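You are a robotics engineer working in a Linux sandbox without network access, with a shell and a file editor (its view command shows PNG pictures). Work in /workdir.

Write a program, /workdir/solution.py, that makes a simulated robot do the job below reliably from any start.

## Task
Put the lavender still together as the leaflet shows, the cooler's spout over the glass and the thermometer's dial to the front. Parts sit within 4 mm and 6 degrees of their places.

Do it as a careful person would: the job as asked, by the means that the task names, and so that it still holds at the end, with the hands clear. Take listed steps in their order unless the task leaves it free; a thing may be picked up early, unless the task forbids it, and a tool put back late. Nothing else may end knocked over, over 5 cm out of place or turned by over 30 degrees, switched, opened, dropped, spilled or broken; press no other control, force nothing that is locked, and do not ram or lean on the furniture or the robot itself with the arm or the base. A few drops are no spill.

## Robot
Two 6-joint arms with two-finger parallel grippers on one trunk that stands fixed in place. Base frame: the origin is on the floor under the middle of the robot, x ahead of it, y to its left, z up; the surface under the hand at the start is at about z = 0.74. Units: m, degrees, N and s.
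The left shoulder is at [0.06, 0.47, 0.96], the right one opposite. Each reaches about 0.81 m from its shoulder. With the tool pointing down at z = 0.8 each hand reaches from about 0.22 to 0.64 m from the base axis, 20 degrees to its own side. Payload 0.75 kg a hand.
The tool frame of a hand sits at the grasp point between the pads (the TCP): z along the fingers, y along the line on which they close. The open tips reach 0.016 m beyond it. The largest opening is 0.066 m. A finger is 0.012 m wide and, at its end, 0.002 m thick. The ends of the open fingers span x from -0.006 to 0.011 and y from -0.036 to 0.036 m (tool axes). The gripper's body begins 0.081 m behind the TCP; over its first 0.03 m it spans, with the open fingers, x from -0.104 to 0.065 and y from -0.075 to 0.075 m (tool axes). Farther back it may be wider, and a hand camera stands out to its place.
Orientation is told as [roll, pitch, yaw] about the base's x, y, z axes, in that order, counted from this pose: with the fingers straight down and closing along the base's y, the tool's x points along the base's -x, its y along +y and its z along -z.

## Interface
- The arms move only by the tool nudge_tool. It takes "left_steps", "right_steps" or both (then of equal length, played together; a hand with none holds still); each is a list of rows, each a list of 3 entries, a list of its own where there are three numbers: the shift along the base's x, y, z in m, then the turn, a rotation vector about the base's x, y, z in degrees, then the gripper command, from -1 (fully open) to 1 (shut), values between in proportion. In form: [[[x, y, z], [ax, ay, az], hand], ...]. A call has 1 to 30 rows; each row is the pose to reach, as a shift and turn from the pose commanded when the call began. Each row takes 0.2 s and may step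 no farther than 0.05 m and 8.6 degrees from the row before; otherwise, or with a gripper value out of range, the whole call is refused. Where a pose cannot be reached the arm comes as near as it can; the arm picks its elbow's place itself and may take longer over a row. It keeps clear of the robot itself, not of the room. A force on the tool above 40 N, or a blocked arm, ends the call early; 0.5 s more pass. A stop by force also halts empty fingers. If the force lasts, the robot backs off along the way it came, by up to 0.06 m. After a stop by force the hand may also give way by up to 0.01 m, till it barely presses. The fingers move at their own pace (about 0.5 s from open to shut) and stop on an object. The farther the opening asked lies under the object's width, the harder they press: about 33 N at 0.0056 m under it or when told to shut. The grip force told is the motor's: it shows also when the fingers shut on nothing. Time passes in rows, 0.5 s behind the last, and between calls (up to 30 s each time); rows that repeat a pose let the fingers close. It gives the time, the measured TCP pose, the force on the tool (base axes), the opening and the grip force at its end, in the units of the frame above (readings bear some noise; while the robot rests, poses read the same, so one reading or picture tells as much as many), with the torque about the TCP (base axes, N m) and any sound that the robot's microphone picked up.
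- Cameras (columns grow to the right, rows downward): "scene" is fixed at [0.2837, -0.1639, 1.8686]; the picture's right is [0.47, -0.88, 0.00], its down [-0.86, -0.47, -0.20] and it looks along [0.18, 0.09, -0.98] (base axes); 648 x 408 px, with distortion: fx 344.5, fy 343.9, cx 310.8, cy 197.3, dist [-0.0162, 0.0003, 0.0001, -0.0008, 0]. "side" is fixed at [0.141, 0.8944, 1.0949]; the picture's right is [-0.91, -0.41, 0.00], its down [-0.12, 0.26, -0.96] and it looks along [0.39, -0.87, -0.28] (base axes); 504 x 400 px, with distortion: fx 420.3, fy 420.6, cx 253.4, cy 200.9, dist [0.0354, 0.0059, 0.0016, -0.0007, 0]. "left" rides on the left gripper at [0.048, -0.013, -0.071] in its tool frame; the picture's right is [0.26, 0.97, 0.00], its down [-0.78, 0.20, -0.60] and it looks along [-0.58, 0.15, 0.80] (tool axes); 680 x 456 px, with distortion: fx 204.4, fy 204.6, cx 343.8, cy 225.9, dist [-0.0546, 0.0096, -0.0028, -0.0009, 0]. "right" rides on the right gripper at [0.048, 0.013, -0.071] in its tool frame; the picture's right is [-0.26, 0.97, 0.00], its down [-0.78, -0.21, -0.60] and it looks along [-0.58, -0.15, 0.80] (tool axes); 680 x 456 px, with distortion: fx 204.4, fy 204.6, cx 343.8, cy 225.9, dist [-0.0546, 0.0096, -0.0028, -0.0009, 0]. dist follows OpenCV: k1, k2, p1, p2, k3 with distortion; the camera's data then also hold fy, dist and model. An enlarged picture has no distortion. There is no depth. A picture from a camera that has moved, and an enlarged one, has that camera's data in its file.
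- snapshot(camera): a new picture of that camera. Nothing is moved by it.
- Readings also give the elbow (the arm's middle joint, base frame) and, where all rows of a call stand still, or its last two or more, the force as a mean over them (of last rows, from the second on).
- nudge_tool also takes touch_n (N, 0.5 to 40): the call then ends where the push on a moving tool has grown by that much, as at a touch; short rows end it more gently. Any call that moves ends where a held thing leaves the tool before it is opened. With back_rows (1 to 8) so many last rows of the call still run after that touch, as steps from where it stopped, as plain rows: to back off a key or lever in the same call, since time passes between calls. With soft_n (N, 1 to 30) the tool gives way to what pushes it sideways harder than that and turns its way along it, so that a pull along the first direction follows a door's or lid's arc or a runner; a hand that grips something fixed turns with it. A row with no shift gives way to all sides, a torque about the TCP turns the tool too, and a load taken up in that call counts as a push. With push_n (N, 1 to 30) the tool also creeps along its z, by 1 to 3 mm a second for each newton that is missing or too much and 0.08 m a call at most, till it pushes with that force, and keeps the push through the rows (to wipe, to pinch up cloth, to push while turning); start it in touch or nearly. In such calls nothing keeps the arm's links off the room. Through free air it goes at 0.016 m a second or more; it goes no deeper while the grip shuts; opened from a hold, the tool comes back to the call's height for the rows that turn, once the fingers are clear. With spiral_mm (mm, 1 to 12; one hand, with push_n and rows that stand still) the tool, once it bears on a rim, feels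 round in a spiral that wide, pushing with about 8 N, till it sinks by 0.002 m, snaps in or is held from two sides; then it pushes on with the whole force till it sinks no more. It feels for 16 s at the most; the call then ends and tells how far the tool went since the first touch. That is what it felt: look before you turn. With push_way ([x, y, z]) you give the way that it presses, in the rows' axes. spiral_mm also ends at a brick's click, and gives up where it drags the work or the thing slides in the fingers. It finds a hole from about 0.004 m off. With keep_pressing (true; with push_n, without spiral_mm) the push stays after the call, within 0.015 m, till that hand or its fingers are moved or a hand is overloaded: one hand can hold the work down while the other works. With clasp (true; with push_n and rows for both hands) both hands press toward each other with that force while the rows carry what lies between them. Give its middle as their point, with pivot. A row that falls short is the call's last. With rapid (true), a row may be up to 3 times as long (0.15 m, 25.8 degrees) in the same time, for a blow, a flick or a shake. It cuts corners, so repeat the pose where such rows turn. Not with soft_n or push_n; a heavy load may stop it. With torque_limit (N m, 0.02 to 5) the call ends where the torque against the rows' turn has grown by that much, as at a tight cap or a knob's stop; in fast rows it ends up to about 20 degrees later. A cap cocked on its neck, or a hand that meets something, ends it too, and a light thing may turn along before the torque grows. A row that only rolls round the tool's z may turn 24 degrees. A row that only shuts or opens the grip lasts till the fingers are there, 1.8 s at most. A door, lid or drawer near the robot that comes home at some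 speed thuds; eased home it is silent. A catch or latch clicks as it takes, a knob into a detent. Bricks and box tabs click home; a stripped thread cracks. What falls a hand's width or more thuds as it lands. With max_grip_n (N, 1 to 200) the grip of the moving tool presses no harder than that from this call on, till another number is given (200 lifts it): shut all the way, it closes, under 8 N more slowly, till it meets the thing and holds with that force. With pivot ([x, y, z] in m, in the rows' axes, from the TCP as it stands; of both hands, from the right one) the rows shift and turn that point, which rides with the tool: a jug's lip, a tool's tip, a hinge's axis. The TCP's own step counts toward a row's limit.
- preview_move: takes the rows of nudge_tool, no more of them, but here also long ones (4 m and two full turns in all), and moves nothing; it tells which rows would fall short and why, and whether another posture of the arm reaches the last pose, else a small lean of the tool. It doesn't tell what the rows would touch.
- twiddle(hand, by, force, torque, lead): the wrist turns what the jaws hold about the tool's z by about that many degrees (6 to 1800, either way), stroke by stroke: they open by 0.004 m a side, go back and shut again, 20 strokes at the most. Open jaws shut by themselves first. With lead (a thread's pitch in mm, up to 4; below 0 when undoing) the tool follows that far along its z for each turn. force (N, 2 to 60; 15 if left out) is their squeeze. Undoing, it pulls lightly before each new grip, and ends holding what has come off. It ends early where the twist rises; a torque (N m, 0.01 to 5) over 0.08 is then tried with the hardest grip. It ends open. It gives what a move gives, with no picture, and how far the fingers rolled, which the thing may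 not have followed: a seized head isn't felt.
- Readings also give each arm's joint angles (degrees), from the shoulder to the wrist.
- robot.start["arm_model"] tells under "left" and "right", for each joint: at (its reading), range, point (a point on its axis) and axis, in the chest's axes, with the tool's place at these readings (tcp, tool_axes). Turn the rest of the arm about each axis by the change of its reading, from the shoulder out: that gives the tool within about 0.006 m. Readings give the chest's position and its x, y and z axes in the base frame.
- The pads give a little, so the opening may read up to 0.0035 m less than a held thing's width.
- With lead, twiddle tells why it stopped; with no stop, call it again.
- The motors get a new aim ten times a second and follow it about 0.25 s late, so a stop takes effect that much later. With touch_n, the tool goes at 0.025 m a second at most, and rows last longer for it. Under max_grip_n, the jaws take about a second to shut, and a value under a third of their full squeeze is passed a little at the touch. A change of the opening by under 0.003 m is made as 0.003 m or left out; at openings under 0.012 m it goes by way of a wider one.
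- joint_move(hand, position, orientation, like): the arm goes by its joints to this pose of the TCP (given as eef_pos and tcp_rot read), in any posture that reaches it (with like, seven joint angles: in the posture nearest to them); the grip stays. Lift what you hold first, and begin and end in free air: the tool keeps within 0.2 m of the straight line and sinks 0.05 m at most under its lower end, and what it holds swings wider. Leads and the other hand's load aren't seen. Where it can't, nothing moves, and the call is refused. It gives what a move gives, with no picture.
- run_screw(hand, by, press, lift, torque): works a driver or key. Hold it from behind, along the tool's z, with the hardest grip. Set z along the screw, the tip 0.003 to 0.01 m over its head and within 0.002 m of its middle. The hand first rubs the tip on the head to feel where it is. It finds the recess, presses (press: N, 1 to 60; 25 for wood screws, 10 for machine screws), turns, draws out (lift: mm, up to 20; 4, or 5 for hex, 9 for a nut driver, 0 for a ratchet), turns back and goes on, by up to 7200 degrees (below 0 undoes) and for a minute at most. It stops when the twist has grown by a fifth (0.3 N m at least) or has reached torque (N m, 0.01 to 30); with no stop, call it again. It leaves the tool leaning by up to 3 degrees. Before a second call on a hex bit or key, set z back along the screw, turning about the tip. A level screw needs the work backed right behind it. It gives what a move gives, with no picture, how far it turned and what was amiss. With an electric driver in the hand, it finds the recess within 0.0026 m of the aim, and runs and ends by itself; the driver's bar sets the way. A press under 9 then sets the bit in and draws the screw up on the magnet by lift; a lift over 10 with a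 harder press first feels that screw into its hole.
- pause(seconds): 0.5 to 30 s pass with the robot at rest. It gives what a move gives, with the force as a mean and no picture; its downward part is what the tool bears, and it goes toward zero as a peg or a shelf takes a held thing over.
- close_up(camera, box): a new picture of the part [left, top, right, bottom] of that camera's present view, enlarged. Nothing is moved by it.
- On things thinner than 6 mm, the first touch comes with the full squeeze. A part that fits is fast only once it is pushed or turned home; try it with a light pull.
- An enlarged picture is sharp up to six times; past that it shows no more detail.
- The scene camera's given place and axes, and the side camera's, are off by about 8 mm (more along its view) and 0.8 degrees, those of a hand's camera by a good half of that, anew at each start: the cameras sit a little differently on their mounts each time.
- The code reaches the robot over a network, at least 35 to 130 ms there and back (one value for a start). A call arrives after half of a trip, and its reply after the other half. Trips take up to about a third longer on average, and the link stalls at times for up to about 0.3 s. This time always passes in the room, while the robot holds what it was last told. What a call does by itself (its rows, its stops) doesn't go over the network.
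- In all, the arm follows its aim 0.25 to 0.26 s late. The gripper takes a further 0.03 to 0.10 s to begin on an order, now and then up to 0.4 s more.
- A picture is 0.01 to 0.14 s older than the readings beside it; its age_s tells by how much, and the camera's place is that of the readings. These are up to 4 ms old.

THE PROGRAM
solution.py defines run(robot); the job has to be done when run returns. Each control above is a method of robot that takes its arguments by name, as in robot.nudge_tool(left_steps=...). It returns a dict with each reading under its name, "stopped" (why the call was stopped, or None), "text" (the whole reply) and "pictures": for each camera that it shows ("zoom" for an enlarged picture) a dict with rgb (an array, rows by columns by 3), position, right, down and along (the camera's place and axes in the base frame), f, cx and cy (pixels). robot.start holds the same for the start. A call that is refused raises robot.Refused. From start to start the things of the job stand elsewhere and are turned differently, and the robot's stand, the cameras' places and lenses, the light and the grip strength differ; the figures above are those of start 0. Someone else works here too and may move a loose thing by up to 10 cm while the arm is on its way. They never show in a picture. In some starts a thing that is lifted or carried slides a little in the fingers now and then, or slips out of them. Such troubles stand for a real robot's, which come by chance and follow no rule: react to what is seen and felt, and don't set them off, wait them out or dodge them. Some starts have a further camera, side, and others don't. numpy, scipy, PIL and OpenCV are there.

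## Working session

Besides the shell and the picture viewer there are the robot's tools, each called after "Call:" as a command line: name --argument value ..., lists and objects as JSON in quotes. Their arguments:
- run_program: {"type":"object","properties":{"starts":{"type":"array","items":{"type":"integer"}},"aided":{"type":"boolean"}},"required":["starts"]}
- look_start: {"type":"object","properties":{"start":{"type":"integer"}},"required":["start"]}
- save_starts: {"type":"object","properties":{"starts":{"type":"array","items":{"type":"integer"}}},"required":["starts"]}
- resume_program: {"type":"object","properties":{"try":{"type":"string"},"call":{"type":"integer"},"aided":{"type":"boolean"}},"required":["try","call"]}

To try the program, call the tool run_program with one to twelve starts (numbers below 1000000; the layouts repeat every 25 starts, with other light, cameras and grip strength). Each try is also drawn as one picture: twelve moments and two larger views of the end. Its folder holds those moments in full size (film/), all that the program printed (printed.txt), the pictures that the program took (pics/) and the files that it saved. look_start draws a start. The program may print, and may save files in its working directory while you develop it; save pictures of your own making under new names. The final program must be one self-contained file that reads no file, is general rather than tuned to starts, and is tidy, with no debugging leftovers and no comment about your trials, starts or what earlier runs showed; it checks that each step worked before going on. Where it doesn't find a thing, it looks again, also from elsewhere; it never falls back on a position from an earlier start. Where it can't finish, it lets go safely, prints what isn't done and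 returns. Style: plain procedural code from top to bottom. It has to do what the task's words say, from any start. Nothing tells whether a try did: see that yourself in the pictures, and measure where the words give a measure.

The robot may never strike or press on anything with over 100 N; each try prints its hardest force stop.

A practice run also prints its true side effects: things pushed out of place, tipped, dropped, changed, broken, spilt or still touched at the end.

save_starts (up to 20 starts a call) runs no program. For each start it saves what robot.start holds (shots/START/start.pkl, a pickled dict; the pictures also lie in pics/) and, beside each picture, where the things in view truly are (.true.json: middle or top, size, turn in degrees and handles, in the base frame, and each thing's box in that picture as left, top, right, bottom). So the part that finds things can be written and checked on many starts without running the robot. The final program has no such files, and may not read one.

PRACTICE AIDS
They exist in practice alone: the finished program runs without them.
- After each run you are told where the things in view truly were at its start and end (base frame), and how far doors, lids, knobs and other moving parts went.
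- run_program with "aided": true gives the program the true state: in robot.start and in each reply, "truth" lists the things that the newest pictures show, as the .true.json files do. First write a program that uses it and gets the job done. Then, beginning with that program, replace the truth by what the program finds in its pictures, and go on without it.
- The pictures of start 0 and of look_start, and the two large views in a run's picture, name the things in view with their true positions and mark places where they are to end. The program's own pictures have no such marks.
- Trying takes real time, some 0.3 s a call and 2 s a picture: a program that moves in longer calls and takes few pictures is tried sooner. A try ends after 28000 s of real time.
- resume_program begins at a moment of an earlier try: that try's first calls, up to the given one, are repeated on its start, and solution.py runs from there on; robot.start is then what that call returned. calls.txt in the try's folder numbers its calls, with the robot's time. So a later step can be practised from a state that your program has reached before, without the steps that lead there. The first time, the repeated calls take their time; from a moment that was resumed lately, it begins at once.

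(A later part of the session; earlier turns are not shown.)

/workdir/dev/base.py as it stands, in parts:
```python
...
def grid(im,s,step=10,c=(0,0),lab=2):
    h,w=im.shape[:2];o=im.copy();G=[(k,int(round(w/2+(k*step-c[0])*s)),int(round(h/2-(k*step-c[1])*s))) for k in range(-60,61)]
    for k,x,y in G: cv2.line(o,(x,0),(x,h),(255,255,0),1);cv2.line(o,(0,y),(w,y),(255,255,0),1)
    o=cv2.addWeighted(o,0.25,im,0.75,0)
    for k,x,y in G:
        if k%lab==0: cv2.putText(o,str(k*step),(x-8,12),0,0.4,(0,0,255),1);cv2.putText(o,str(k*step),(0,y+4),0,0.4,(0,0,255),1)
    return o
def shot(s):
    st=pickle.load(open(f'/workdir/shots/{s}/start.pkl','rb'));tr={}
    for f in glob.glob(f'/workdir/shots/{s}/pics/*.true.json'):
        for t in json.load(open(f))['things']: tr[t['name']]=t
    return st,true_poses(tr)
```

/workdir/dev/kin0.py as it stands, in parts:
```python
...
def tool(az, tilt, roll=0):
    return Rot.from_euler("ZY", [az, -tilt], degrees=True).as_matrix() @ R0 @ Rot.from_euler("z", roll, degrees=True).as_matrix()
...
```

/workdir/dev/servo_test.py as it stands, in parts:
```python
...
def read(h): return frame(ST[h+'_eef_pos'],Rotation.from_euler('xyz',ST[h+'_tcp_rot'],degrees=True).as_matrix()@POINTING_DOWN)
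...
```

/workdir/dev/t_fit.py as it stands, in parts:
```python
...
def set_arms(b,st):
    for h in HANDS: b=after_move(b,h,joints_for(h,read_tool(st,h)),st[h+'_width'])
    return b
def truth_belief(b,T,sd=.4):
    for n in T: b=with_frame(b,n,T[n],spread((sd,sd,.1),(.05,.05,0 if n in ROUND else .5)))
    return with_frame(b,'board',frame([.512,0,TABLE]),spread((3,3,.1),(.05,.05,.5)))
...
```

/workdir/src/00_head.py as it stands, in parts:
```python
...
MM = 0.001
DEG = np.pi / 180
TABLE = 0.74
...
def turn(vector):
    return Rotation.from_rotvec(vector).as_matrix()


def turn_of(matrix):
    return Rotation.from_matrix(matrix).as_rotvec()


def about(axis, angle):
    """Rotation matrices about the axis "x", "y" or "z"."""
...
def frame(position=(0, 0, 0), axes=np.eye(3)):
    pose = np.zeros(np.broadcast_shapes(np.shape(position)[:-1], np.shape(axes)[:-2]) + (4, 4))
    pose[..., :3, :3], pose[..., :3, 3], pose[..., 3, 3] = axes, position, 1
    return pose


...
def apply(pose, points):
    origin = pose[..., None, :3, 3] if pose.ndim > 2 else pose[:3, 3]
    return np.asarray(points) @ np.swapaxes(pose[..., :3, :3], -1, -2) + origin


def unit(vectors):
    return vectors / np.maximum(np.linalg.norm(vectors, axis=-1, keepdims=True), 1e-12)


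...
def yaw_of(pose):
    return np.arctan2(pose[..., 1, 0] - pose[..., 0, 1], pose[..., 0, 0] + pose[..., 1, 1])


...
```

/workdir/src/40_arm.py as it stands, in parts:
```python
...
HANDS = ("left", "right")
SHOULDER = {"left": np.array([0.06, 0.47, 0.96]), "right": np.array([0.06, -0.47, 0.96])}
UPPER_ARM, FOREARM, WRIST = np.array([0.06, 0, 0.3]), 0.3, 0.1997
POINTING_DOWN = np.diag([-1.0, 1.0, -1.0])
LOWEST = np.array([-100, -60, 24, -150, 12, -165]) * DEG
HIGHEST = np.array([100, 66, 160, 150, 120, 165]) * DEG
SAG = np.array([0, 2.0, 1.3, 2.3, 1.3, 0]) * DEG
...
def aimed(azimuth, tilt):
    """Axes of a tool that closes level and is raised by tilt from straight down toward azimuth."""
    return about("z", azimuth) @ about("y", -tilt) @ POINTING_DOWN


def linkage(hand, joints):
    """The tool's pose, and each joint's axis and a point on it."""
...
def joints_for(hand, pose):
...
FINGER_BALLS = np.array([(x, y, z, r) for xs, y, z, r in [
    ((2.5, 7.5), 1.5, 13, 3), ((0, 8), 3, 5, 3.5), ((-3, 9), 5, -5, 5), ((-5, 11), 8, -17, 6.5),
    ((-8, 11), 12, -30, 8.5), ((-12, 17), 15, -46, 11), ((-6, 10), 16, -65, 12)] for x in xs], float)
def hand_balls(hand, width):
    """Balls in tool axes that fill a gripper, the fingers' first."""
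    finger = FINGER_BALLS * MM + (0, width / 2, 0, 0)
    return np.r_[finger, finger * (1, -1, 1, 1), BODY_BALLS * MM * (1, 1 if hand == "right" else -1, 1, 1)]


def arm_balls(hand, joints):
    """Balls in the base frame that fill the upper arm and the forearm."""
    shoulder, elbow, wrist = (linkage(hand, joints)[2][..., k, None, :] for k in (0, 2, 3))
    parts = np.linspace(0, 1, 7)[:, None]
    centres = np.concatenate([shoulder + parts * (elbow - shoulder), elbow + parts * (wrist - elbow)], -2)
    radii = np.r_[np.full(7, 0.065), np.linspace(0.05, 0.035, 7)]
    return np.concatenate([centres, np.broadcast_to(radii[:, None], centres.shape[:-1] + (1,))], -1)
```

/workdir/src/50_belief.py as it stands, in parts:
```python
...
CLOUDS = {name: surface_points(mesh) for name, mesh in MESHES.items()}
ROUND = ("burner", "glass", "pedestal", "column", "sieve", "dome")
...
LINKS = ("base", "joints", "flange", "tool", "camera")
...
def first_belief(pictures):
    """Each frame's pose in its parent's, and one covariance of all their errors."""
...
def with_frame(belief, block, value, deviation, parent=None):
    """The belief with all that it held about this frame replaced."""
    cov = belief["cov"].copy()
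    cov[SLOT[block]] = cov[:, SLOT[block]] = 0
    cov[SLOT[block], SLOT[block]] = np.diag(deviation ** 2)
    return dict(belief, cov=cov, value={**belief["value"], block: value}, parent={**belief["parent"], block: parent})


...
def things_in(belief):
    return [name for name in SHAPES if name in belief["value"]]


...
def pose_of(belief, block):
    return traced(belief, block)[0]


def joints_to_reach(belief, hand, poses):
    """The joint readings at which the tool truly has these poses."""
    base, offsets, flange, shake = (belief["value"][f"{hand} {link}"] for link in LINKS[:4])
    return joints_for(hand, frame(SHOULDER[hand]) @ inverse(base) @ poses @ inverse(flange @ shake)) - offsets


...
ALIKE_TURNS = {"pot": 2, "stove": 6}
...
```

```bash
cd /workdir && df -h . | tail -1 && du -sh runs
cat > src/60_plan.py <<'E'


# ---------------------------------------------------------------- choosing grasps and ways

UP = np.array([0.0, 0.0, 1.0])
PAD = np.array([4, 0, 5]) * MM
AZIMUTHS = np.arange(0, 360, 10) * DEG
GRIP_AXES = {"z": np.eye(3), "y": about("x", -np.pi / 2), "x": about("y", -np.pi / 2)}

# Where a part is held: a point and the axis through it (mm), how far from it the pads meet, the width between
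# them, the opening to come with, and the range of the tool's tilt from that axis with the best tilt in the middle.
GRIPS = {
    "burner": [((0, 0, 20), "z", 0, 49.6, 66, (0, 30, 70))],
    "glass": [((0, 0, 37), "z", 0, 44, 64, (0, 30, 70))],
    "stove": [((0, 0, 54), "z", 45.2, 3.6, 22, (-30, 10, 30))],
    "pedestal": [((0, 0, 63), "z", 0, 56, 66, (0, 30, 70))],
    "pot": [((0, 0, 82), "z", 0, 56, 66, (0, 30, 70))],
    "bucket": [((0, 0, 76), "z", 42.9, 2.3, 22, (-30, 10, 30))],
    "column": [((0, 0, 38), "z", 0, 55.6, 66, (0, 30, 70))],
    "coil": [((0, 0, 98), "z", 0, 22, 42, (0, 30, 70))],
    "sieve": [((0, 0, 55), "z", 0, 11.8, 32, (0, 40, 80))],
    "dome": [((0, 0, 81), "z", 0, 22, 42, (0, 40, 70))],
    "pipe": [((0, -72, 137.3), "y", 0, 11.8, 32, (40, 90, 140))],
    "dial": [((0, 0, 60.8), "x", 0, 31.8, 50, (0, 30, 120))],
}


def grasps_of(grip):
    """Tool poses in a part's frame (azimuths x other choices) and what speaks against each."""
    centre, axis, offset, _, _, (least, best, most) = grip
    tilts, flips = (grid.ravel() for grid in np.meshgrid(np.arange(least, most + 1, 5 + 5 * (most > 90)), (0, 180)))
    axes = GRIP_AXES[axis] @ aimed(AZIMUTHS[:, None], tilts * DEG)
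    pads = np.array(centre) * MM + offset * MM * axes[..., 1]
    axes = axes @ about("z", flips * DEG)
    return frame(pads - axes @ PAD, axes), ((tilts - best) / 45) ** 2


def way_out(tool):
    """The way in which open fingers leave a part: as nearly upward as their plane allows."""
    closing = tool[..., :3, 1]
    return unit(UP - closing * closing[..., 2:] - 0.3 * tool[..., :3, 2])


def shifted(pose, shift):
    return frame(shift) @ pose


def balls_at(poses, balls):
    centres = apply(poses, balls[:, :3])
    return np.concatenate([centres, np.broadcast_to(balls[:, 3:], centres.shape[:-1] + (1,))], -1)


def room_without(job, *left_out):
    """What there is to keep clear of."""
    belief = job["belief"]
    clouds = [apply(pose_of(belief, name), CLOUDS[name]) for name in things_in(belief) if name not in left_out]
    return cKDTree(np.concatenate(clouds + [np.zeros((1, 3))])), job["leaflet"]


def gaps(room, balls):
    """How far each ball is from the things, the table, the leaning leaflet and the robot's own stand."""
    tree, leaflet = room
    x, y, z, radius = np.moveaxis(balls, -1, 0)
    return np.min([tree.query(balls[..., :3], distance_upper_bound=0.12)[0], z - TABLE,
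                   np.max([leaflet + 0.3 * (z - TABLE) - x, 0.05 - y, z - TABLE - 0.35], 0),
                   np.maximum(x - 0.2, z - 0.83),
                   np.maximum(np.hypot(x - 0.06, np.abs(y) - 0.47) - 0.1, z - 1.03)], 0) - radius


def strain(joints):
    """A cost that grows toward the ends of the joints' useful ranges."""
    margin = np.minimum(joints - LOWEST, HIGHEST - joints) / DEG
    cost = 2 * np.exp(-np.abs(margin) / 10).sum(-1) + 0.25 * (joints[..., 3] ** 2 + 0.5 * joints[..., 5] ** 2)
    return np.where((margin > 0).all(-1), cost, np.inf)


def crowding(gap, least, enough):
    return np.where(gap > least, 4 * np.clip((enough - gap) / (enough - least), 0, 1) ** 2, np.inf)


def station_cost(job, hand, room, tools, opening, lift):
    """What speaks against working at these tool poses, coming by way_out and lifting straight up."""
    stations = np.stack([tools] + [shifted(tools, way_out(tools) * back) for back in (0.02, 0.045)]
                        + [shifted(tools, UP * lift)], -3)
    joints = joints_to_reach(job["belief"], hand, stations)
    cost = strain(joints).max(-1)
    cost[np.abs(joints - joints[..., :1, :]).max((-1, -2)) > 60 * DEG] = np.inf
    open_to = np.isfinite(cost)
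    gap = gaps(room, balls_at(stations[open_to], hand_balls(hand, opening))).min(-2)
    fingers = 2 * len(FINGER_BALLS)
    cost[open_to] += crowding(gap[:, :fingers].min(-1), -0.001, 0.012) + crowding(gap[:, fingers:].min(-1), 0.007, 0.03)
    return cost


def self_cost(name, grip, grasps):
    """What speaks against these grasps on account of the part's own shape."""
    tree, balls, fingers = cKDTree(CLOUDS[name]), hand_balls("right", grip[4] * MM), 2 * len(FINGER_BALLS)
    balls = np.r_[balls, balls[fingers:] * (1, -1, 1, 1)]
    gap = tree.query(apply(grasps.reshape(-1, 4, 4), balls[:, :3]), distance_upper_bound=0.06)[0] - balls[:, 3]
    cost = crowding(gap[:, :fingers].min(1), 0.0005, 0.003) + crowding(gap[:, fingers:].min(1), 0.005, 0.015)
    return cost.reshape(grasps.shape[:2])


def best_move(job, name, start, goal, lifts, hands=HANDS):
    """The best hand and grasp to take a part from start to goal, or to a pose that looks the same."""
    room, best = room_without(job, name), {"cost": np.inf}
    for grip in GRIPS[name]:
        grasps, cost = grasps_of(grip)
        cost = cost + self_cost(name, grip, grasps)
        alike = 1 if grip[1] != "z" else len(AZIMUTHS) if name in ROUND else ALIKE_TURNS.get(name, 1)
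        for hand in hands:
            taking, giving = (cost / 2 + station_cost(job, hand, room, pose @ grasps, grip[4] * MM, lift)
                              for pose, lift in zip((start, goal), lifts))
            for steps in range(0, len(AZIMUTHS), len(AZIMUTHS) // alike):
                total = taking + np.roll(giving, -steps, 0)
                choice = np.unravel_index(total.argmin(), total.shape)
                end = goal @ frame(axes=about("z", AZIMUTHS[steps]))
                total = total[choice] + 0.3 * np.linalg.norm(turn_of(end[:3, :3] @ start[:3, :3].T)) ** 2
                if total < best["cost"]:
                    best = {"cost": total, "hand": hand, "grip": grip, "grasp": grasps[choice], "goal": end}
    return best


def joint_lines(hand, start, end, lift, pull, count=33):
    """Two ways between joint readings, arching up and inward: one turns the tool evenly, one the wrist's joints."""
    parts = np.linspace(0, 1, count)
    arch = np.minimum(1, 1.2 * np.sin(np.pi * parts) ** 0.7 if parts[-1] < 1 else 1.2 * np.abs(np.sin(np.pi * parts)))
    eased = (0.5 - 0.5 * np.cos(np.pi * parts))[:, None]
    tools, _, points = linkage(hand, np.array([start, end]))
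    wrists = points[:, 3] - SHOULDER[hand]
    ends = np.c_[np.arctan2(wrists[:, 1], wrists[:, 0]), np.hypot(wrists[:, 0], wrists[:, 1]), wrists[:, 2]]
    swing, radius, height = (ends[0] + eased * (ends[1] - ends[0])).T
    radius = radius - pull * arch
    wrists = SHOULDER[hand] + np.c_[radius * np.cos(swing), radius * np.sin(swing), height + lift * arch]
    axes = turn(eased * turn_of(tools[1, :3, :3] @ tools[0, :3, :3].T)) @ tools[0, :3, :3]
    even = joints_for(hand, frame(wrists + WRIST * axes[..., 2], axes))
    return even, np.c_[even[:, :3], start[3:] + eased * (end[3:] - start[3:])]


def best_way(job, hand, end):
    """Joint readings along a clear way from where the arm stands to these, or None."""
    belief, held = job["belief"], job["held"][hand]
    room, balls = room_without(job, held), hand_balls(hand, belief["width"][hand])
    if held:
        points = CLOUDS[held][np.unique(np.floor(CLOUDS[held] / 0.014), axis=0, return_index=True)[1]]
        balls = np.r_[balls, np.c_[apply(belief["value"][held], points), np.full(len(points), 0.004)]]
    best, best_cost = None, np.inf
    for lift in (0, 0.03, 0.06, 0.1, 0.15, 0.2, 0.27):
        for pull in (0, 0.05, 0.11, 0.18):
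            for joints in joint_lines(hand, belief["joints"][hand], end, lift, pull):
                beyond = np.maximum(LOWEST - joints, joints - HIGHEST).max(-1)
                steps = np.abs(np.diff(joints, axis=0))
                if beyond.max() > max(beyond[0], beyond[-1], 0) + 0.01 or steps.max() > 20 * DEG:
                    continue
                tools = tool_at(belief, hand, joints)
                ups = (tools @ belief["value"][held])[:, :3, 2] if held else np.zeros((2, 3))
                cost = 4 * lift + 4 * pull + 0.2 * steps.sum() + 8 * np.linalg.norm(ups - ups[0], axis=1).max()
                if cost >= best_cost:
                    continue
                gap = np.minimum(gaps(room, balls_at(tools, balls)).min(1),
                                 gaps(room, arm_balls(hand, joints)[:, 7:]).min(1))
                away = [np.linalg.norm(tools[:, :3, 3] - tools[k, :3, 3], axis=1) for k in (0, -1)]
                wanted = np.minimum(0.045, np.minimum(gap[0] + 0.35 * away[0], gap[-1] + 0.35 * away[1]))
                cost += 150 * (wanted - gap).max()
                if (gap > np.minimum(0.012, wanted - 0.004)).all() and cost < best_cost:
                    best, best_cost = joints, cost
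    return best
E
python3 - <<'E'
s=open('/workdir/src/60_plan.py').read()
s=s.replace("arch = np.minimum(1, 1.2 * np.sin(np.pi * parts) ** 0.7 if parts[-1] < 1 else 1.2 * np.abs(np.sin(np.pi * parts)))","arch = np.sin(np.pi * parts)")
open('/workdir/src/60_plan.py','w').write(s)
s=open('/workdir/src/50_belief.py').read()
s=s.replace('''def joints_to_reach(''','''def tool_at(belief, hand, joints):
    """The tool's true poses at these joint readings."""
    base, offsets, flange, shake = (belief["value"][f"{hand} {link}"] for link in LINKS[:4])
    return base @ frame(-SHOULDER[hand]) @ linkage(hand, joints + offsets)[0] @ flange @ shake


def joints_to_reach(''')
open('/workdir/src/50_belief.py','w').write(s)
E
cat > dev/t_plan.py <<'E'
exec(open('dev/t_fit.py').read().split("if __name__")[0])
B=frame([.5124,0,TABLE])
GO={'burner':(18,85,16,25),'glass':(-44,-85,16,25),'stove':(18,85,16,55),'pedestal':(18,-85,16,25),'pot':(18,85,68.8,25),'bucket':(18,-85,87,25),'column':(18,85,149.5,25),'coil':(18,-85,99,88),'sieve':(18,85,159.5,55),'dome':(18,85,192.3,42),'pipe':(18,85,178,28),'dial':(18,85,272,35)}
for s in [int(a) for a in sys.argv[1:]]:
    st,T=shot(s);b=set_arms(truth_belief(first_belief(st['pictures']),T),st)
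    far=max(apply(T[n],CLOUDS[n])[:,0].max() for n in T if T[n][1,3]>0)
    job={'belief':b,'leaflet':max(.7,far+.02),'held':{h:None for h in HANDS}}
    for n,(x,y,z,l) in GO.items():
        goal=B@frame(np.array([x,y,z])*MM);t=time.time()
        m=best_move(job,n,T[n],goal,(.03,l*MM))
        if np.isfinite(m['cost']):
            a,c=T[n]@m['grasp'],m['goal']@m['grasp'];f=lambda a:'az%4d t%3d r%3d q%s'%(np.arctan2(a[1,2],a[0,2])/DEG,np.arccos(-a[2,2])/DEG,np.arcsin(a[2,1])/DEG,np.round(joints_to_reach(job['belief'],m['hand'],a)/DEG).astype(int))
            print(s,'%-8s'%n,m['hand'][0],'%.1f'%m['cost'],'flip' if a[2,0]>0.01 else '',f(a),'->',f(c),'%.1fs'%(time.time()-t))
        else: print(s,n,'NONE')
        job['belief']=with_frame(job['belief'],n,goal,np.zeros(6))
E
python3 dev/t_plan.py 0 1 3
```

```text
/dev/vda        252G  2.4G   79G   3% /
826M	runs
0 burner   l 2.9  az -24 t 25 r  0 q[ -6  50  73 -13  34  27] -> az -40 t 25 r  0 q[-39  49  71  -1  35   1] 0.7s
0 glass    r 0.7  az  27 t 14 r  0 q[  3  38  89  10  39 -32] -> az  39 t 14 r  0 q[44 44 76 -1 46  4] 2.0s
0 stove    l 1.1  az -20 t 10 r  0 q[  4  17 125  -8  29  31] -> az -10 t 10 r  0 q[-37  51  56   5  64 -29] 1.0s
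0 pedestal r 1.1  az  70 t 19 r  0 q[  8  23 114  30  37 -85] -> az  50 t 19 r  0 q[ 38  48  63   5  50 -15] 1.1s
0 pot      l 1.6  az-107 t 25 r  0 q[-23  27 104 -32  52 105] -> az -20 t 25 r  0 q[-42  40  64  12  53 -27] 1.4s
0 bucket   r 0.7  az  56 t 14 r  0 q[ 28  27 102  12  39 -37] -> az  59 t 14 r  0 q[ 42  43  54   5  69 -20] 1.6s
0 column   l 0.8  az -62 t 25 r  0 q[ -8  37  94 -34  38  79] -> az -49 t 25 r  0 q[-38  38  62  -6  56  15] 1.3s
0 coil     r 1.4  az  72 t 29 r  0 q[  14    9  132   51   33 -100] -> az  70 t 29 r  0 q[ 34  37  62  20  58 -44] 0.7s
0 sieve    r 2.9  az  78 t 54 r  0 q[ -26   36  112   59   68 -146] -> az  50 t 54 r  0 q[50 49 48  1 28 -1] 1.4s
0 dome     l 0.8  az -51 t 35 r  0 q[-17  43  77 -34  35  59] -> az -40 t 35 r  0 q[-39  28  65  -1  52   1] 0.3s
0 pipe     r 2.3 flip az  44 t 54 r 40 q[-1 40 82 71 38 31] -> az  52 t 54 r 40 q[ 43  32  59  13  35 111] 0.3s
0 dial NONE
1 burner   l 3.4  az -15 t 19 r  0 q[-4 56 60 -6 45 15] -> az -39 t 19 r  0 q[-39  52  65   0  44   1] 0.5s
1 glass    r 0.7  az  28 t 14 r  0 q[  9  41  85   7  40 -23] -> az  40 t 14 r  0 q[44 44 76 -1 46  4] 2.5s
1 stove    l 1.0  az -25 t 10 r  0 q[  1  22 116  -8  33  32] -> az   0 t 10 r  0 q[-38  51  58   7  64 -40] 1.7s
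1 pedestal r 1.0  az  63 t 19 r  0 q[  9  22 115  29  34 -77] -> az  50 t 19 r  0 q[ 38  48  63   5  50 -15] 1.6s
1 pot      l 1.6  az-117 t 25 r  0 q[-24  26 105 -31  55 112] -> az -30 t 25 r  0 q[-41  39  66   6  51 -14] 1.3s
1 bucket   r 0.6  az  56 t 19 r  0 q[ 25  32  94  17  38 -43] -> az  50 t 19 r  0 q[42 41 60  3 60 -9] 1.4s
1 column   l 0.8  az -40 t 25 r  0 q[  0  39  91 -29  34  62] -> az -40 t 25 r  0 q[-39  37  62   0  55   1] 0.4s
1 coil     r 1.1  az -13 t 29 r  0 q[ 44  17 118 -45  36  92] -> az  19 t 29 r  0 q[ 43  35  66 -14  52  29] 0.9s
1 sieve    r 2.9  az  82 t 54 r  0 q[ -20   36  111   59   68 -145] -> az  49 t 54 r  0 q[50 49 48  1 28 -1] 1.7s
1 dome     l 0.8  az -64 t 35 r  0 q[-13  37  88 -44  40  82] -> az -50 t 35 r  0 q[-37  29  64  -9  54  16] 0.4s
1 pipe     r 2.1  az -10 t 60 r-60 q[ 20  48  70 -79  27  10] -> az  11 t 60 r-60 q[ 57  40  48 -51  53 -21] 0.2s
1 dial NONE
3 burner   l 2.9  az -28 t 25 r  0 q[  0  49  74 -20  36  43] -> az -40 t 25 r  0 q[-39  49  71  -1  35   1] 0.5s
3 glass    r 0.7  az  27 t 14 r  0 q[  2  41  84  10  42 -32] -> az  29 t 14 r  0 q[45 44 75 -5 47 18] 2.1s
3 stove    l 1.0  az  -2 t 10 r  0 q[  5  18 122  -3  30  10] -> az -10 t 10 r  0 q[-37  51  56   5  64 -29] 1.2s
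3 pedestal r 0.8  az  21 t 19 r  0 q[ 11  40  82   6  39 -14] -> az  29 t 19 r  0 q[40 48 63 -5 50 13] 1.6s
3 pot      l 1.4  az  25 t 19 r  0 q[-42  20 115  28  41 -88] -> az -50 t 19 r  0 q[-38  43  58  -5  60  14] 1.3s
3 bucket   r 0.6  az  35 t 19 r  0 q[30 33 91  3 36 -8] -> az  50 t 19 r  0 q[42 41 60  3 60 -9] 1.5s
3 column   l 0.8  az -62 t 25 r  0 q[ -1  37  95 -35  41  86] -> az -50 t 25 r  0 q[-38  38  62  -6  56  15] 0.6s
3 coil     r 1.3  az  64 t 29 r  0 q[   4   12  127   49   35 -100] -> az  70 t 29 r  0 q[ 34  37  62  20  58 -44] 0.3s
3 sieve    r 2.9  az  87 t 54 r  0 q[ -22   38  108   55   71 -145] -> az  49 t 54 r  0 q[50 49 48  1 28 -1] 1.4s
3 dome     l 0.8  az -59 t 35 r  0 q[-13  37  88 -43  37  77] -> az -50 t 35 r  0 q[-37  29  64  -9  54  16] 0.4s
3 pipe     r 4.5  az  40 t 80 r-79 q[  6  60  59 114  37 146] -> az  10 t 80 r-79 q[ 59  39  64 -88  48  10] 0.2s
3 dial NONE
```

```bash
cd /workdir && cat > /tmp/t.py <<'E'
exec(open('dev/t_plan.py').read().split("for s in [")[0])
st,T=shot(0);b=set_arms(truth_belief(first_belief(st['pictures']),T),st)
job={'belief':b,'leaflet':.7,'held':{h:None for h in HANDS}}
for n,(x,y,z,l) in GO.items():
    goal=B@frame(np.array([x,y,z])*MM)
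    if n!='dial': job['belief']=with_frame(job['belief'],n,goal,np.zeros(6))
n='dial';room=room_without(job,n)
for grip in GRIPS[n]+[((0,0,60.8),"z",0,12,32,(0,40,100))]:
  g,c=grasps_of(grip);sc=self_cost(n,grip,g);print('self ok',np.isfinite(sc).sum(),sc.size)
  for nm,p,l in (('pick',T[n],.03),('place',goal,.035)):
    k=station_cost(job,'right',room,p@g,grip[4]*MM,l)+sc;print(nm,np.isfinite(k).sum())
    for i in np.argsort(k.ravel())[:14]:
        i=np.unravel_index(i,k.shape);a=p@g[i]
        print('  ',int(i[0]),int(i[1]),'%.1f'%k[i],'az%4d t%3d r%3d q%s'%(np.arctan2(a[1,2],a[0,2])/DEG,np.arccos(-a[2,2])/DEG,np.arcsin(a[2,1])/DEG,np.round(joints_to_reach(job['belief'],'right',a)/DEG).astype(int)))
E
python3 /tmp/t.py
```

```text
self ok 936 936
pick 8
   20 5 6.9 az -30 t 43 r 19 q[  31   65   42  -46   58 -129]
   20 15 7.4 az -15 t 71 r-20 q[  32   60   69 -103   45  106]
   20 17 7.7 az -24 t 52 r-20 q[ 31  61  54 -61  48  66]
   20 3 8.1 az -19 t 61 r 19 q[ 32  59  64 -83  44 -92]
   20 4 8.2 az -24 t 52 r 19 q[  31   61   56  -63   48 -112]
   20 16 8.4 az -19 t 61 r-20 q[ 32  60  63 -82  44  86]
   21 14 9.4 az -13 t 81 r-30 q[  32   63   70 -118   53  109]
   20 14 10.3 az -11 t 80 r-20 q[  32   62   72 -120   51  121]
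   35 10 inf az-143 t165 r 10 q[  21  105   11 -175  130  153]
   35 11 inf az-162 t157 r 10 q[ 20 104  11 179 137 150]
   35 12 inf az-171 t148 r 10 q[ 18 102  11 171 144 145]
   35 13 inf az  -8 t 90 r -9 q[  31   67   72 -133   59  -19]
   35 14 inf az  -9 t 99 r -9 q[  31   74   65 -136   69  -18]
   35 15 inf az -11 t109 r -9 q[  31   82   54 -139   76  -19]
place 13
   12 3 4.9 az  26 t 75 r-60 q[ 58  45  47 -66  34 -46]
   3 16 4.9 az  16 t115 r 30 q[  59   61   42 -133   58  -86]
   4 3 5.2 az  20 t112 r-39 q[  59   56   49 -134   54   87]
   4 16 5.4 az  20 t112 r 40 q[  59   56   50 -135   54  -92]
   13 4 5.9 az  32 t 65 r-50 q[ 56  45  40 -36  37 -82]
   13 17 6.0 az  32 t 65 r 49 q[ 55  45  40 -35  37  96]
   5 3 6.1 az  23 t108 r-50 q[  59   52   54 -135   49   80]
   13 3 6.4 az  23 t 71 r-50 q[ 59  48  39 -56  41 -66]
   13 16 6.4 az  23 t 71 r 49 q[ 58  47  39 -55  40 114]
   5 2 6.6 az  15 t102 r-50 q[  61   55   45 -116   51   63]
   5 15 7.2 az  15 t102 r 50 q[  61   54   47 -117   51 -115]
   3 3 7.7 az  16 t115 r-29 q[  60   61   41 -132   57   93]
   3 17 9.0 az  22 t123 r 30 q[  57   63   43 -147   60  -76]
   35 10 inf az-135 t165 r 10 q[ 50  85  11 179 110 129]
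self ok 411 792
pick 0
   0 0 inf az   0 t  0 r  0 q[20 75 11  0 94 28]
   0 1 inf az  -7 t 10 r  0 q[21 75 11 -5 85 29]
   0 2 inf az  -7 t 19 r  0 q[ 23  76  11 -10  76  32]
   0 3 inf az  -7 t 29 r  0 q[ 24  61  44 -20  51  42]
   0 4 inf az  -7 t 40 r  0 q[ 26  56  58 -36  37  58]
   0 5 inf az  -7 t 50 r  0 q[ 28  54  67 -62  30  83]
   0 6 inf az  -7 t 59 r  0 q[ 29  55  72 -92  31 112]
   0 7 inf az  -8 t 70 r  0 q[  30   57   75 -113   39  133]
   0 8 inf az  -7 t 80 r  0 q[  31   61   75 -125   49  145]
   0 9 inf az  -8 t 90 r  0 q[  31   66   73 -133   59  151]
   0 10 inf az  -7 t100 r  0 q[  31   72   68 -139   68  154]
   0 11 inf az   0 t  0 r  0 q[  20   75   11    0   94 -152]
   0 12 inf az  -7 t 10 r  0 q[  22   75   11   -5   85 -150]
   0 13 inf az  -7 t 19 r  0 q[  23   72   20  -11   72 -147]
place 12
   7 7 1.9 az  70 t 70 r  0 q[ 43  45  42  48  35 -52]
   6 7 2.0 az  59 t 70 r  0 q[ 46  41  49  34  24 -36]
   7 18 3.6 az  70 t 70 r  0 q[ 43  44  45  50  34 125]
   6 18 4.5 az  59 t 70 r  0 q[ 46  40  52  36  23 141]
   3 8 5.3 az  29 t 80 r  0 q[ 57  42  54 -80  27  83]
   3 19 5.4 az  29 t 80 r  0 q[ 57  42  55 -82  27 -94]
   8 8 5.5 az  80 t 80 r  0 q[ 39  49  42  75  41 -79]
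   7 8 5.5 az  70 t 80 r  0 q[ 42  42  53  79  28 -83]
   3 9 6.4 az  29 t 90 r  0 q[  57   43   59 -113   29  115]
   4 8 6.5 az  40 t 80 r  0 q[ 53  39  59 -82  13  84]
   3 20 6.6 az  29 t 90 r  0 q[  57   43   60 -114   30  -63]
   7 19 8.7 az  70 t 80 r  0 q[42 42 55 82 27 94]
   34 12 inf az -19 t 10 r  0 q[  53   55   11  -10  110 -111]
   34 13 inf az -19 t 19 r  0 q[  55   56   11  -20  107 -112]
```

```bash
cd /workdir && sed -i 's/LOWEST = np.array(\[-100, -60, 24, -150, 12, -165\])/LOWEST = np.array([-100, -60, 24, -170, 12, -170])/; s/HIGHEST = np.array(\[100, 66, 160, 150, 120, 165\])/HIGHEST = np.array([100, 70, 160, 170, 120, 170])/' src/40_arm.py && python3 - <<'E'
import pickle
st=pickle.load(open('/workdir/shots/0/start.pkl','rb'))
for j in st['arm_model']['right']['joints'] if 'joints' in st['arm_model']['right'] else st['arm_model']['right'].items(): print(j)
E
sed -i 's/"dial": \[((0, 0, 60.8), "x", 0, 31.8, 50, (0, 30, 120))\]/"dial": [((-4, 0, 60.8), "x", 0, 31.8, 44, (0, 30, 90))]/' src/60_plan.py
cat > /tmp/t.py <<'E'
exec(open('dev/t_plan.py').read().split("for s in [")[0])
for s in range(25):
    st,T=shot(s);b=set_arms(truth_belief(first_belief(st['pictures']),T),st)
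    far=max(apply(T[n],CLOUDS[n])[:,0].max() for n in T if T[n][1,3]>0)
    job={'belief':b,'leaflet':max(.7,far+.02),'held':{h:None for h in HANDS}};out=[]
    for n,(x,y,z,l) in GO.items():
        goal=B@frame(np.array([x,y,z])*MM)
        m=best_move(job,n,T[n],goal,(.03,l*MM),['left' if T[n][1,3]>0 else 'right']);out.append('%4.1f'%m['cost'])
        if n in ('dial','pipe') and np.isfinite(m['cost']):
            a,c=T[n]@m['grasp'],m['goal']@m['grasp'];f=lambda a:'az%4d t%3d r%3d q%s'%(np.arctan2(a[1,2],a[0,2])/DEG,np.arccos(-a[2,2])/DEG,np.arcsin(a[2,1])/DEG,np.round(joints_to_reach(job['belief'],m['hand'],a)/DEG).astype(int))
            out.append(f(a))
        job['belief']=with_frame(job['belief'],n,goal,np.zeros(6))
    print(s,' '.join(out),flush=True)
E
python3 /tmp/t.py
```

```text
('at', [50.42, 7.72, 0.0, 84.1, -0.02, 89.07, 50.1])
('range', [[-175.0, 175.0], [-104.0, 70.0], [0.0, 0.0], [2.0, 178.0], [-175.0, 175.0], [-105.0, 126.0], [-175.0, 175.0]])
('point', [[0.06, -0.47, -0.048], [0.06, -0.47, 0.0], [0.06, -0.47, 0.0], [0.1233, -0.3935, 0.2893], [0.2507, -0.2394, 0.2829], [0.3143, -0.1624, 0.2798], [0.3133, -0.1636, 0.175]])
('axis', [[0.0, 0.0, 1.0], [-0.7707, 0.6372, 0.0], [0.0, 0.0, 0.0], [-0.7707, 0.6372, 0.0], [0.6369, 0.7703, -0.0317], [-0.7707, 0.6372, -0.0003], [-0.0096, -0.0121, -0.9999]])
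('slides', [False, False, False, False, False, False, False])
('tcp', [0.3125, -0.1648, 0.08])
('tool_axes', [[-1.0, -0.0048, 0.0089], [-0.0049, 0.9999, -0.0121], [-0.0088, -0.0121, -0.9999]])
0  2.7  0.6  0.9  0.9  1.5  0.6  0.7  1.4  2.6  0.7  2.3 az  44 t 54 r 40 q[-1 40 82 71 38 31]  inf
1  3.0  0.6  0.8  0.9  1.5  0.5  0.7  1.1  2.6  0.8  1.9 az -10 t 60 r-60 q[ 20  48  70 -79  27  10]  inf
2  2.8  0.6  0.8  0.9  1.5  0.6  0.7  1.4  3.0  0.7  2.3 az  32 t 48 r 40 q[ 3 41 75 51 29 52]  inf
3  2.6  0.6  0.9  0.6  1.3  0.5  0.8  1.2  2.6  0.8  3.9 az  40 t 80 r-79 q[  6  60  59 114  37 146]  inf
4  2.7  0.6  1.1  0.8  1.2  0.7  0.8  1.0  2.6  0.7  2.3 az  49 t 52 r 50 q[ 5 51 59 56 42 28]  inf
5  2.7  0.7  1.0  0.7  1.1  0.7  0.8  0.8  2.4  0.7  2.2 az  44 t 48 r 40 q[13 46 67 47 33 56]  inf
6  2.8  0.6  1.0  0.7  1.4  0.9  0.7  1.3  2.5  0.7  2.2 az  -1 t 60 r-60 q[ 27  45  75 -85  25  15]  inf
7  3.5  0.7  0.8  0.7  1.1  0.8  0.7  1.0  3.0  0.7  2.4 az  47 t 54 r 40 q[11 41 80 71 31 36]  inf
8  2.7  0.7  0.8  0.6  1.5  0.8  0.7  1.9  2.4  0.9  2.4 az  30 t 52 r-50 q[  15   53   55   32   24 -114]  inf
9  2.9  0.6  0.7  0.8  1.3  0.7  0.7  1.8  2.4  0.7  2.1 az   5 t 52 r-50 q[ 29  41  77 -61  22   1]  inf
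10  2.8  0.6  1.0  0.6  1.3  0.7  0.8  1.2  2.6  0.8  2.3 az  37 t 48 r-40 q[  15   43   71   42   25 -114]  inf
11  2.8  0.6  0.8  0.7  1.5  0.9  0.7  0.7  2.4  0.8  2.4 az  51 t 52 r 50 q[ 4 55 51 54 47 30]  inf
12  2.7  0.6  1.2  0.7  1.5  0.7  0.8  0.6  3.0  1.8  2.2 az  53 t 54 r 40 q[ 7 40 81 70 39 30]  inf
13  3.3  0.6  1.2  0.6  1.4  0.9  0.7  1.0  2.4  0.7  2.4 az  40 t 52 r 50 q[13 49 64 51 28 41]  inf
14  2.6  0.6  0.9  0.8  1.2  0.6  0.6  1.1  2.5  0.8  2.0 az  50 t 48 r 40 q[-1 41 76 57 45 33]  inf
15  3.1  0.7  1.2  0.6  1.0  0.7  0.8  1.0  2.6  0.8  2.2 az  42 t 48 r-40 q[  11   50   58   42   36 -117]  inf
16  2.9  0.7  1.0  0.6  1.1  0.8  0.9  1.5  2.5  0.8  2.2 az  37 t 48 r 40 q[ 4 41 76 54 31 48]  inf
17  2.7  0.6  1.3  0.7  1.5  0.6  0.9  1.2  2.4  0.7  2.2 az  48 t 48 r 40 q[13 45 69 50 35 51]  inf
18  2.7  0.6  0.8  0.7  1.4  0.5  0.8  1.7  2.6  0.7  3.8 az  41 t 80 r-79 q[  6  59  61 115  38 144]  inf
19  2.5  0.7  1.3  0.6  1.4  0.5  0.7  0.9  2.5  1.9  3.1 az  54 t 52 r-50 q[   7   60   41   50   50 -145]  inf
20  2.8  0.6  1.0  0.6  1.6  0.8  0.8  1.3  2.5  0.8  2.3 az  46 t 52 r 50 q[ 6 52 57 54 39 32]  inf
21  3.1  0.7  0.9  0.7  1.1  0.7  0.7  1.2  2.7  0.7  2.3 az  28 t 48 r-40 q[ 13  46  65  30  24 -98]  inf
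22  2.7  0.6  0.8  1.1  1.3  0.6  0.8  1.2  2.4  0.7  3.8 az  30 t 60 r-60 q[  13   60   45   46   22 -137]  inf
23  3.2  0.7  0.7  0.7  1.4  0.7  0.7  1.6  2.5  0.7  2.1 az  52 t 48 r 40 q[ 1 50 60 51 49 41]  inf
24  2.7  0.7  1.0  0.9  1.2  0.5  0.8  1.8  2.7  0.9  2.3 az  -8 t 60 r-60 q[ 17  40  85 -97  22  27]  inf
```

```bash
cd /workdir && cat > /tmp/t.py <<'E'
exec(open('dev/t_plan.py').read().split("for s in [")[0])
f=lambda a,h='right':'az%4d t%3d r%3d q%s'%(np.arctan2(a[1,2],a[0,2])/DEG,np.arccos(-a[2,2])/DEG,np.arcsin(a[2,1])/DEG,np.round(joints_to_reach(job['belief'],h,a)/DEG).astype(int))
n='dial';grip=GRIPS[n][0];g,c=grasps_of(grip);sc=self_cost(n,grip,g);print(np.isfinite(sc).sum(),sc.size)
for s in range(25):
    st,T=shot(s);b=set_arms(truth_belief(first_belief(st['pictures']),T),st)
    job={'belief':b,'leaflet':.7,'held':{h:None for h in HANDS}}
    for n,(x,y,z,l) in GO.items():
        goal=B@frame(np.array([x,y,z])*MM)
        if n!='dial': job['belief']=with_frame(job['belief'],n,goal,np.zeros(6))
    n='dial';room=room_without(job,n)
    if s==0:
      for h in HANDS:
        k=station_cost(job,h,room,goal@g,grip[4]*MM,.03)+sc;print('place',h,np.isfinite(k).sum())
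        for i in np.argsort(k.ravel())[:12]:
            i=np.unravel_index(i,k.shape);print('  ',int(i[0]),int(i[1]),'%.1f'%k[i],f(goal@g[i],h))
    k=station_cost(job,'right',room,T[n]@g,grip[4]*MM,.03)+sc
    i=np.unravel_index(k.argmin(),k.shape);print(s,T[n][:2,3],int(yaw_of(T[n])/DEG),np.isfinite(k).sum(),int(i[0]),int(i[1]),'%.1f'%k[i],f(T[n]@g[i]))
E
python3 /tmp/t.py
```

```text
1181 1368
place left 427
   19 28 0.3 az  -9 t 45 r-10 q[-48  26  62  32  58 -61]
   19 27 0.4 az  -8 t 50 r-10 q[-49  24  66  39  53 -67]
   19 29 0.4 az -11 t 41 r-10 q[-47  28  56  25  63 -55]
   18 27 0.4 az   0 t 50 r  0 q[-51  29  59  42  63 -61]
   18 26 0.5 az   0 t 55 r  0 q[-52  27  65  49  59 -67]
   20 29 0.5 az -22 t 43 r-20 q[-44  23  65  20  52 -58]
   19 26 0.5 az  -6 t 55 r-10 q[-50  23  71  47  50 -75]
   20 28 0.5 az -18 t 48 r-20 q[-46  22  69  28  47 -65]
   20 30 0.5 az -26 t 39 r-20 q[-43  25  60  13  57 -53]
   18 25 0.5 az   0 t 59 r  0 q[-53  26  69  57  56 -74]
   20 27 0.6 az -16 t 52 r-20 q[-47  21  73  37  44 -74]
   18 28 0.6 az   0 t 45 r  0 q[-50  31  53  36  68 -55]
place right 39
   4 5 4.1 az  16 t108 r-39 q[  61   56   47 -125   54   80]
   3 25 4.2 az  16 t115 r 30 q[  60   61   44 -133   58  -86]
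   4 6 4.3 az  20 t112 r-39 q[  60   56   50 -134   54   87]
   4 25 4.6 az  20 t112 r 40 q[  59   56   51 -135   55  -91]
   3 26 4.6 az  19 t119 r 30 q[  59   61   45 -140   59  -80]
   4 24 4.6 az  16 t108 r 40 q[  60   56   48 -126   54  -98]
   3 24 4.7 az  13 t111 r 30 q[  61   60   41 -125   57  -92]
   5 5 5.0 az  19 t105 r-50 q[  60   53   51 -125   50   72]
   4 26 5.2 az  24 t116 r 40 q[  58   56   53 -143   55  -85]
   4 7 5.3 az  24 t116 r-39 q[  58   56   52 -142   55   94]
   5 6 5.3 az  23 t108 r-50 q[  59   52   55 -135   50   80]
   13 6 5.4 az  23 t 71 r-50 q[ 59  47  40 -56  41 -64]
0 [ 0.69 -0.24] -8 49 19 7 3.4 az -14 t 55 r 10 q[ 30  56  67 -75  37 -91]
1 [ 0.77 -0.21] -22 0 0 0 inf az -22 t 90 r  0 q[  33   93   11 -100   56  107]
2 [ 0.72 -0.24] -9 34 19 26 4.0 az -15 t 55 r-10 q[ 29  62  54 -66  40  78]
3 [ 0.71 -0.18] 29 35 19 28 4.4 az  20 t 45 r-10 q[ 25  58  56 -10  20  -1]
4 [ 0.67 -0.19] 24 7 19 6 8.4 az  18 t 60 r 10 q[  28   51   83 -149   16  -37]
5 [ 0.68 -0.12] 3 0 0 0 inf az   3 t 90 r  0 q[  39   71   59 -132   52  145]
6 [ 0.72 -0.13] -13 0 0 0 inf az -13 t 90 r  0 q[  40   93   11 -101   55  108]
7 [ 0.67 -0.14] -5 0 0 0 inf az  -5 t 90 r  0 q[  41   72   58 -122   58  139]
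8 [ 0.73 -0.13] 5 0 0 0 inf az   5 t 90 r  0 q[  35   80   40 -131   41  139]
9 [ 0.7 -0.1] -20 0 0 0 inf az -20 t 90 r  0 q[ 45  93  11 -96  66 105]
10 [ 0.69 -0.12] -4 0 0 0 inf az  -4 t 90 r  0 q[  40   77   46 -119   53  133]
11 [ 0.67 -0.2 ] 25 20 19 29 4.7 az  14 t 41 r-10 q[ 27  53  65 -21  23  13]
12 [ 0.65 -0.16] 1 0 0 0 inf az   1 t 90 r  0 q[  39   65   76 -134   60  153]
13 [ 0.68 -0.12] 14 0 0 0 inf az  14 t 90 r  0 q[  35   68   67 -153   49  161]
14 [ 0.64 -0.24] 9 74 19 29 3.5 az  -2 t 41 r-10 q[ 27  46  78 -47  27  52]
15 [ 0.71 -0.14] 1 0 0 0 inf az   1 t 90 r  0 q[  36   76   48 -129   48  140]
16 [ 0.69 -0.22] -4 33 19 28 3.9 az -13 t 45 r-10 q[ 30  61  51 -47  43  59]
17 [ 0.66 -0.11] 7 0 0 0 inf az   7 t 90 r  0 q[  40   68   67 -137   54  151]
18 [ 0.7  -0.18] 31 22 19 29 4.5 az  19 t 41 r-10 q[26 58 53 -9 28 -2]
19 [ 0.68 -0.16] 29 2 17 24 8.4 az  33 t 65 r  9 q[  24   55   76  150   18 -144]
20 [ 0.68 -0.18] 21 15 18 28 6.0 az  21 t 45 r  0 q[ 26  53  65 -13  17  16]
21 [ 0.74 -0.16] -13 0 0 0 inf az -13 t 90 r  0 q[  36   93   11 -102   51  109]
22 [ 0.74 -0.14] 19 10 19 25 6.3 az  13 t 60 r-10 q[ 29  69  43 -58  17  53]
23 [ 0.68 -0.22] 11 67 20 30 3.2 az -15 t 39 r-20 q[ 30  58  54 -39  45  35]
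24 [ 0.74 -0.24] -20 1 17 24 6.7 az -15 t 65 r  9 q[ 29  67  49 -82  40 113]
```

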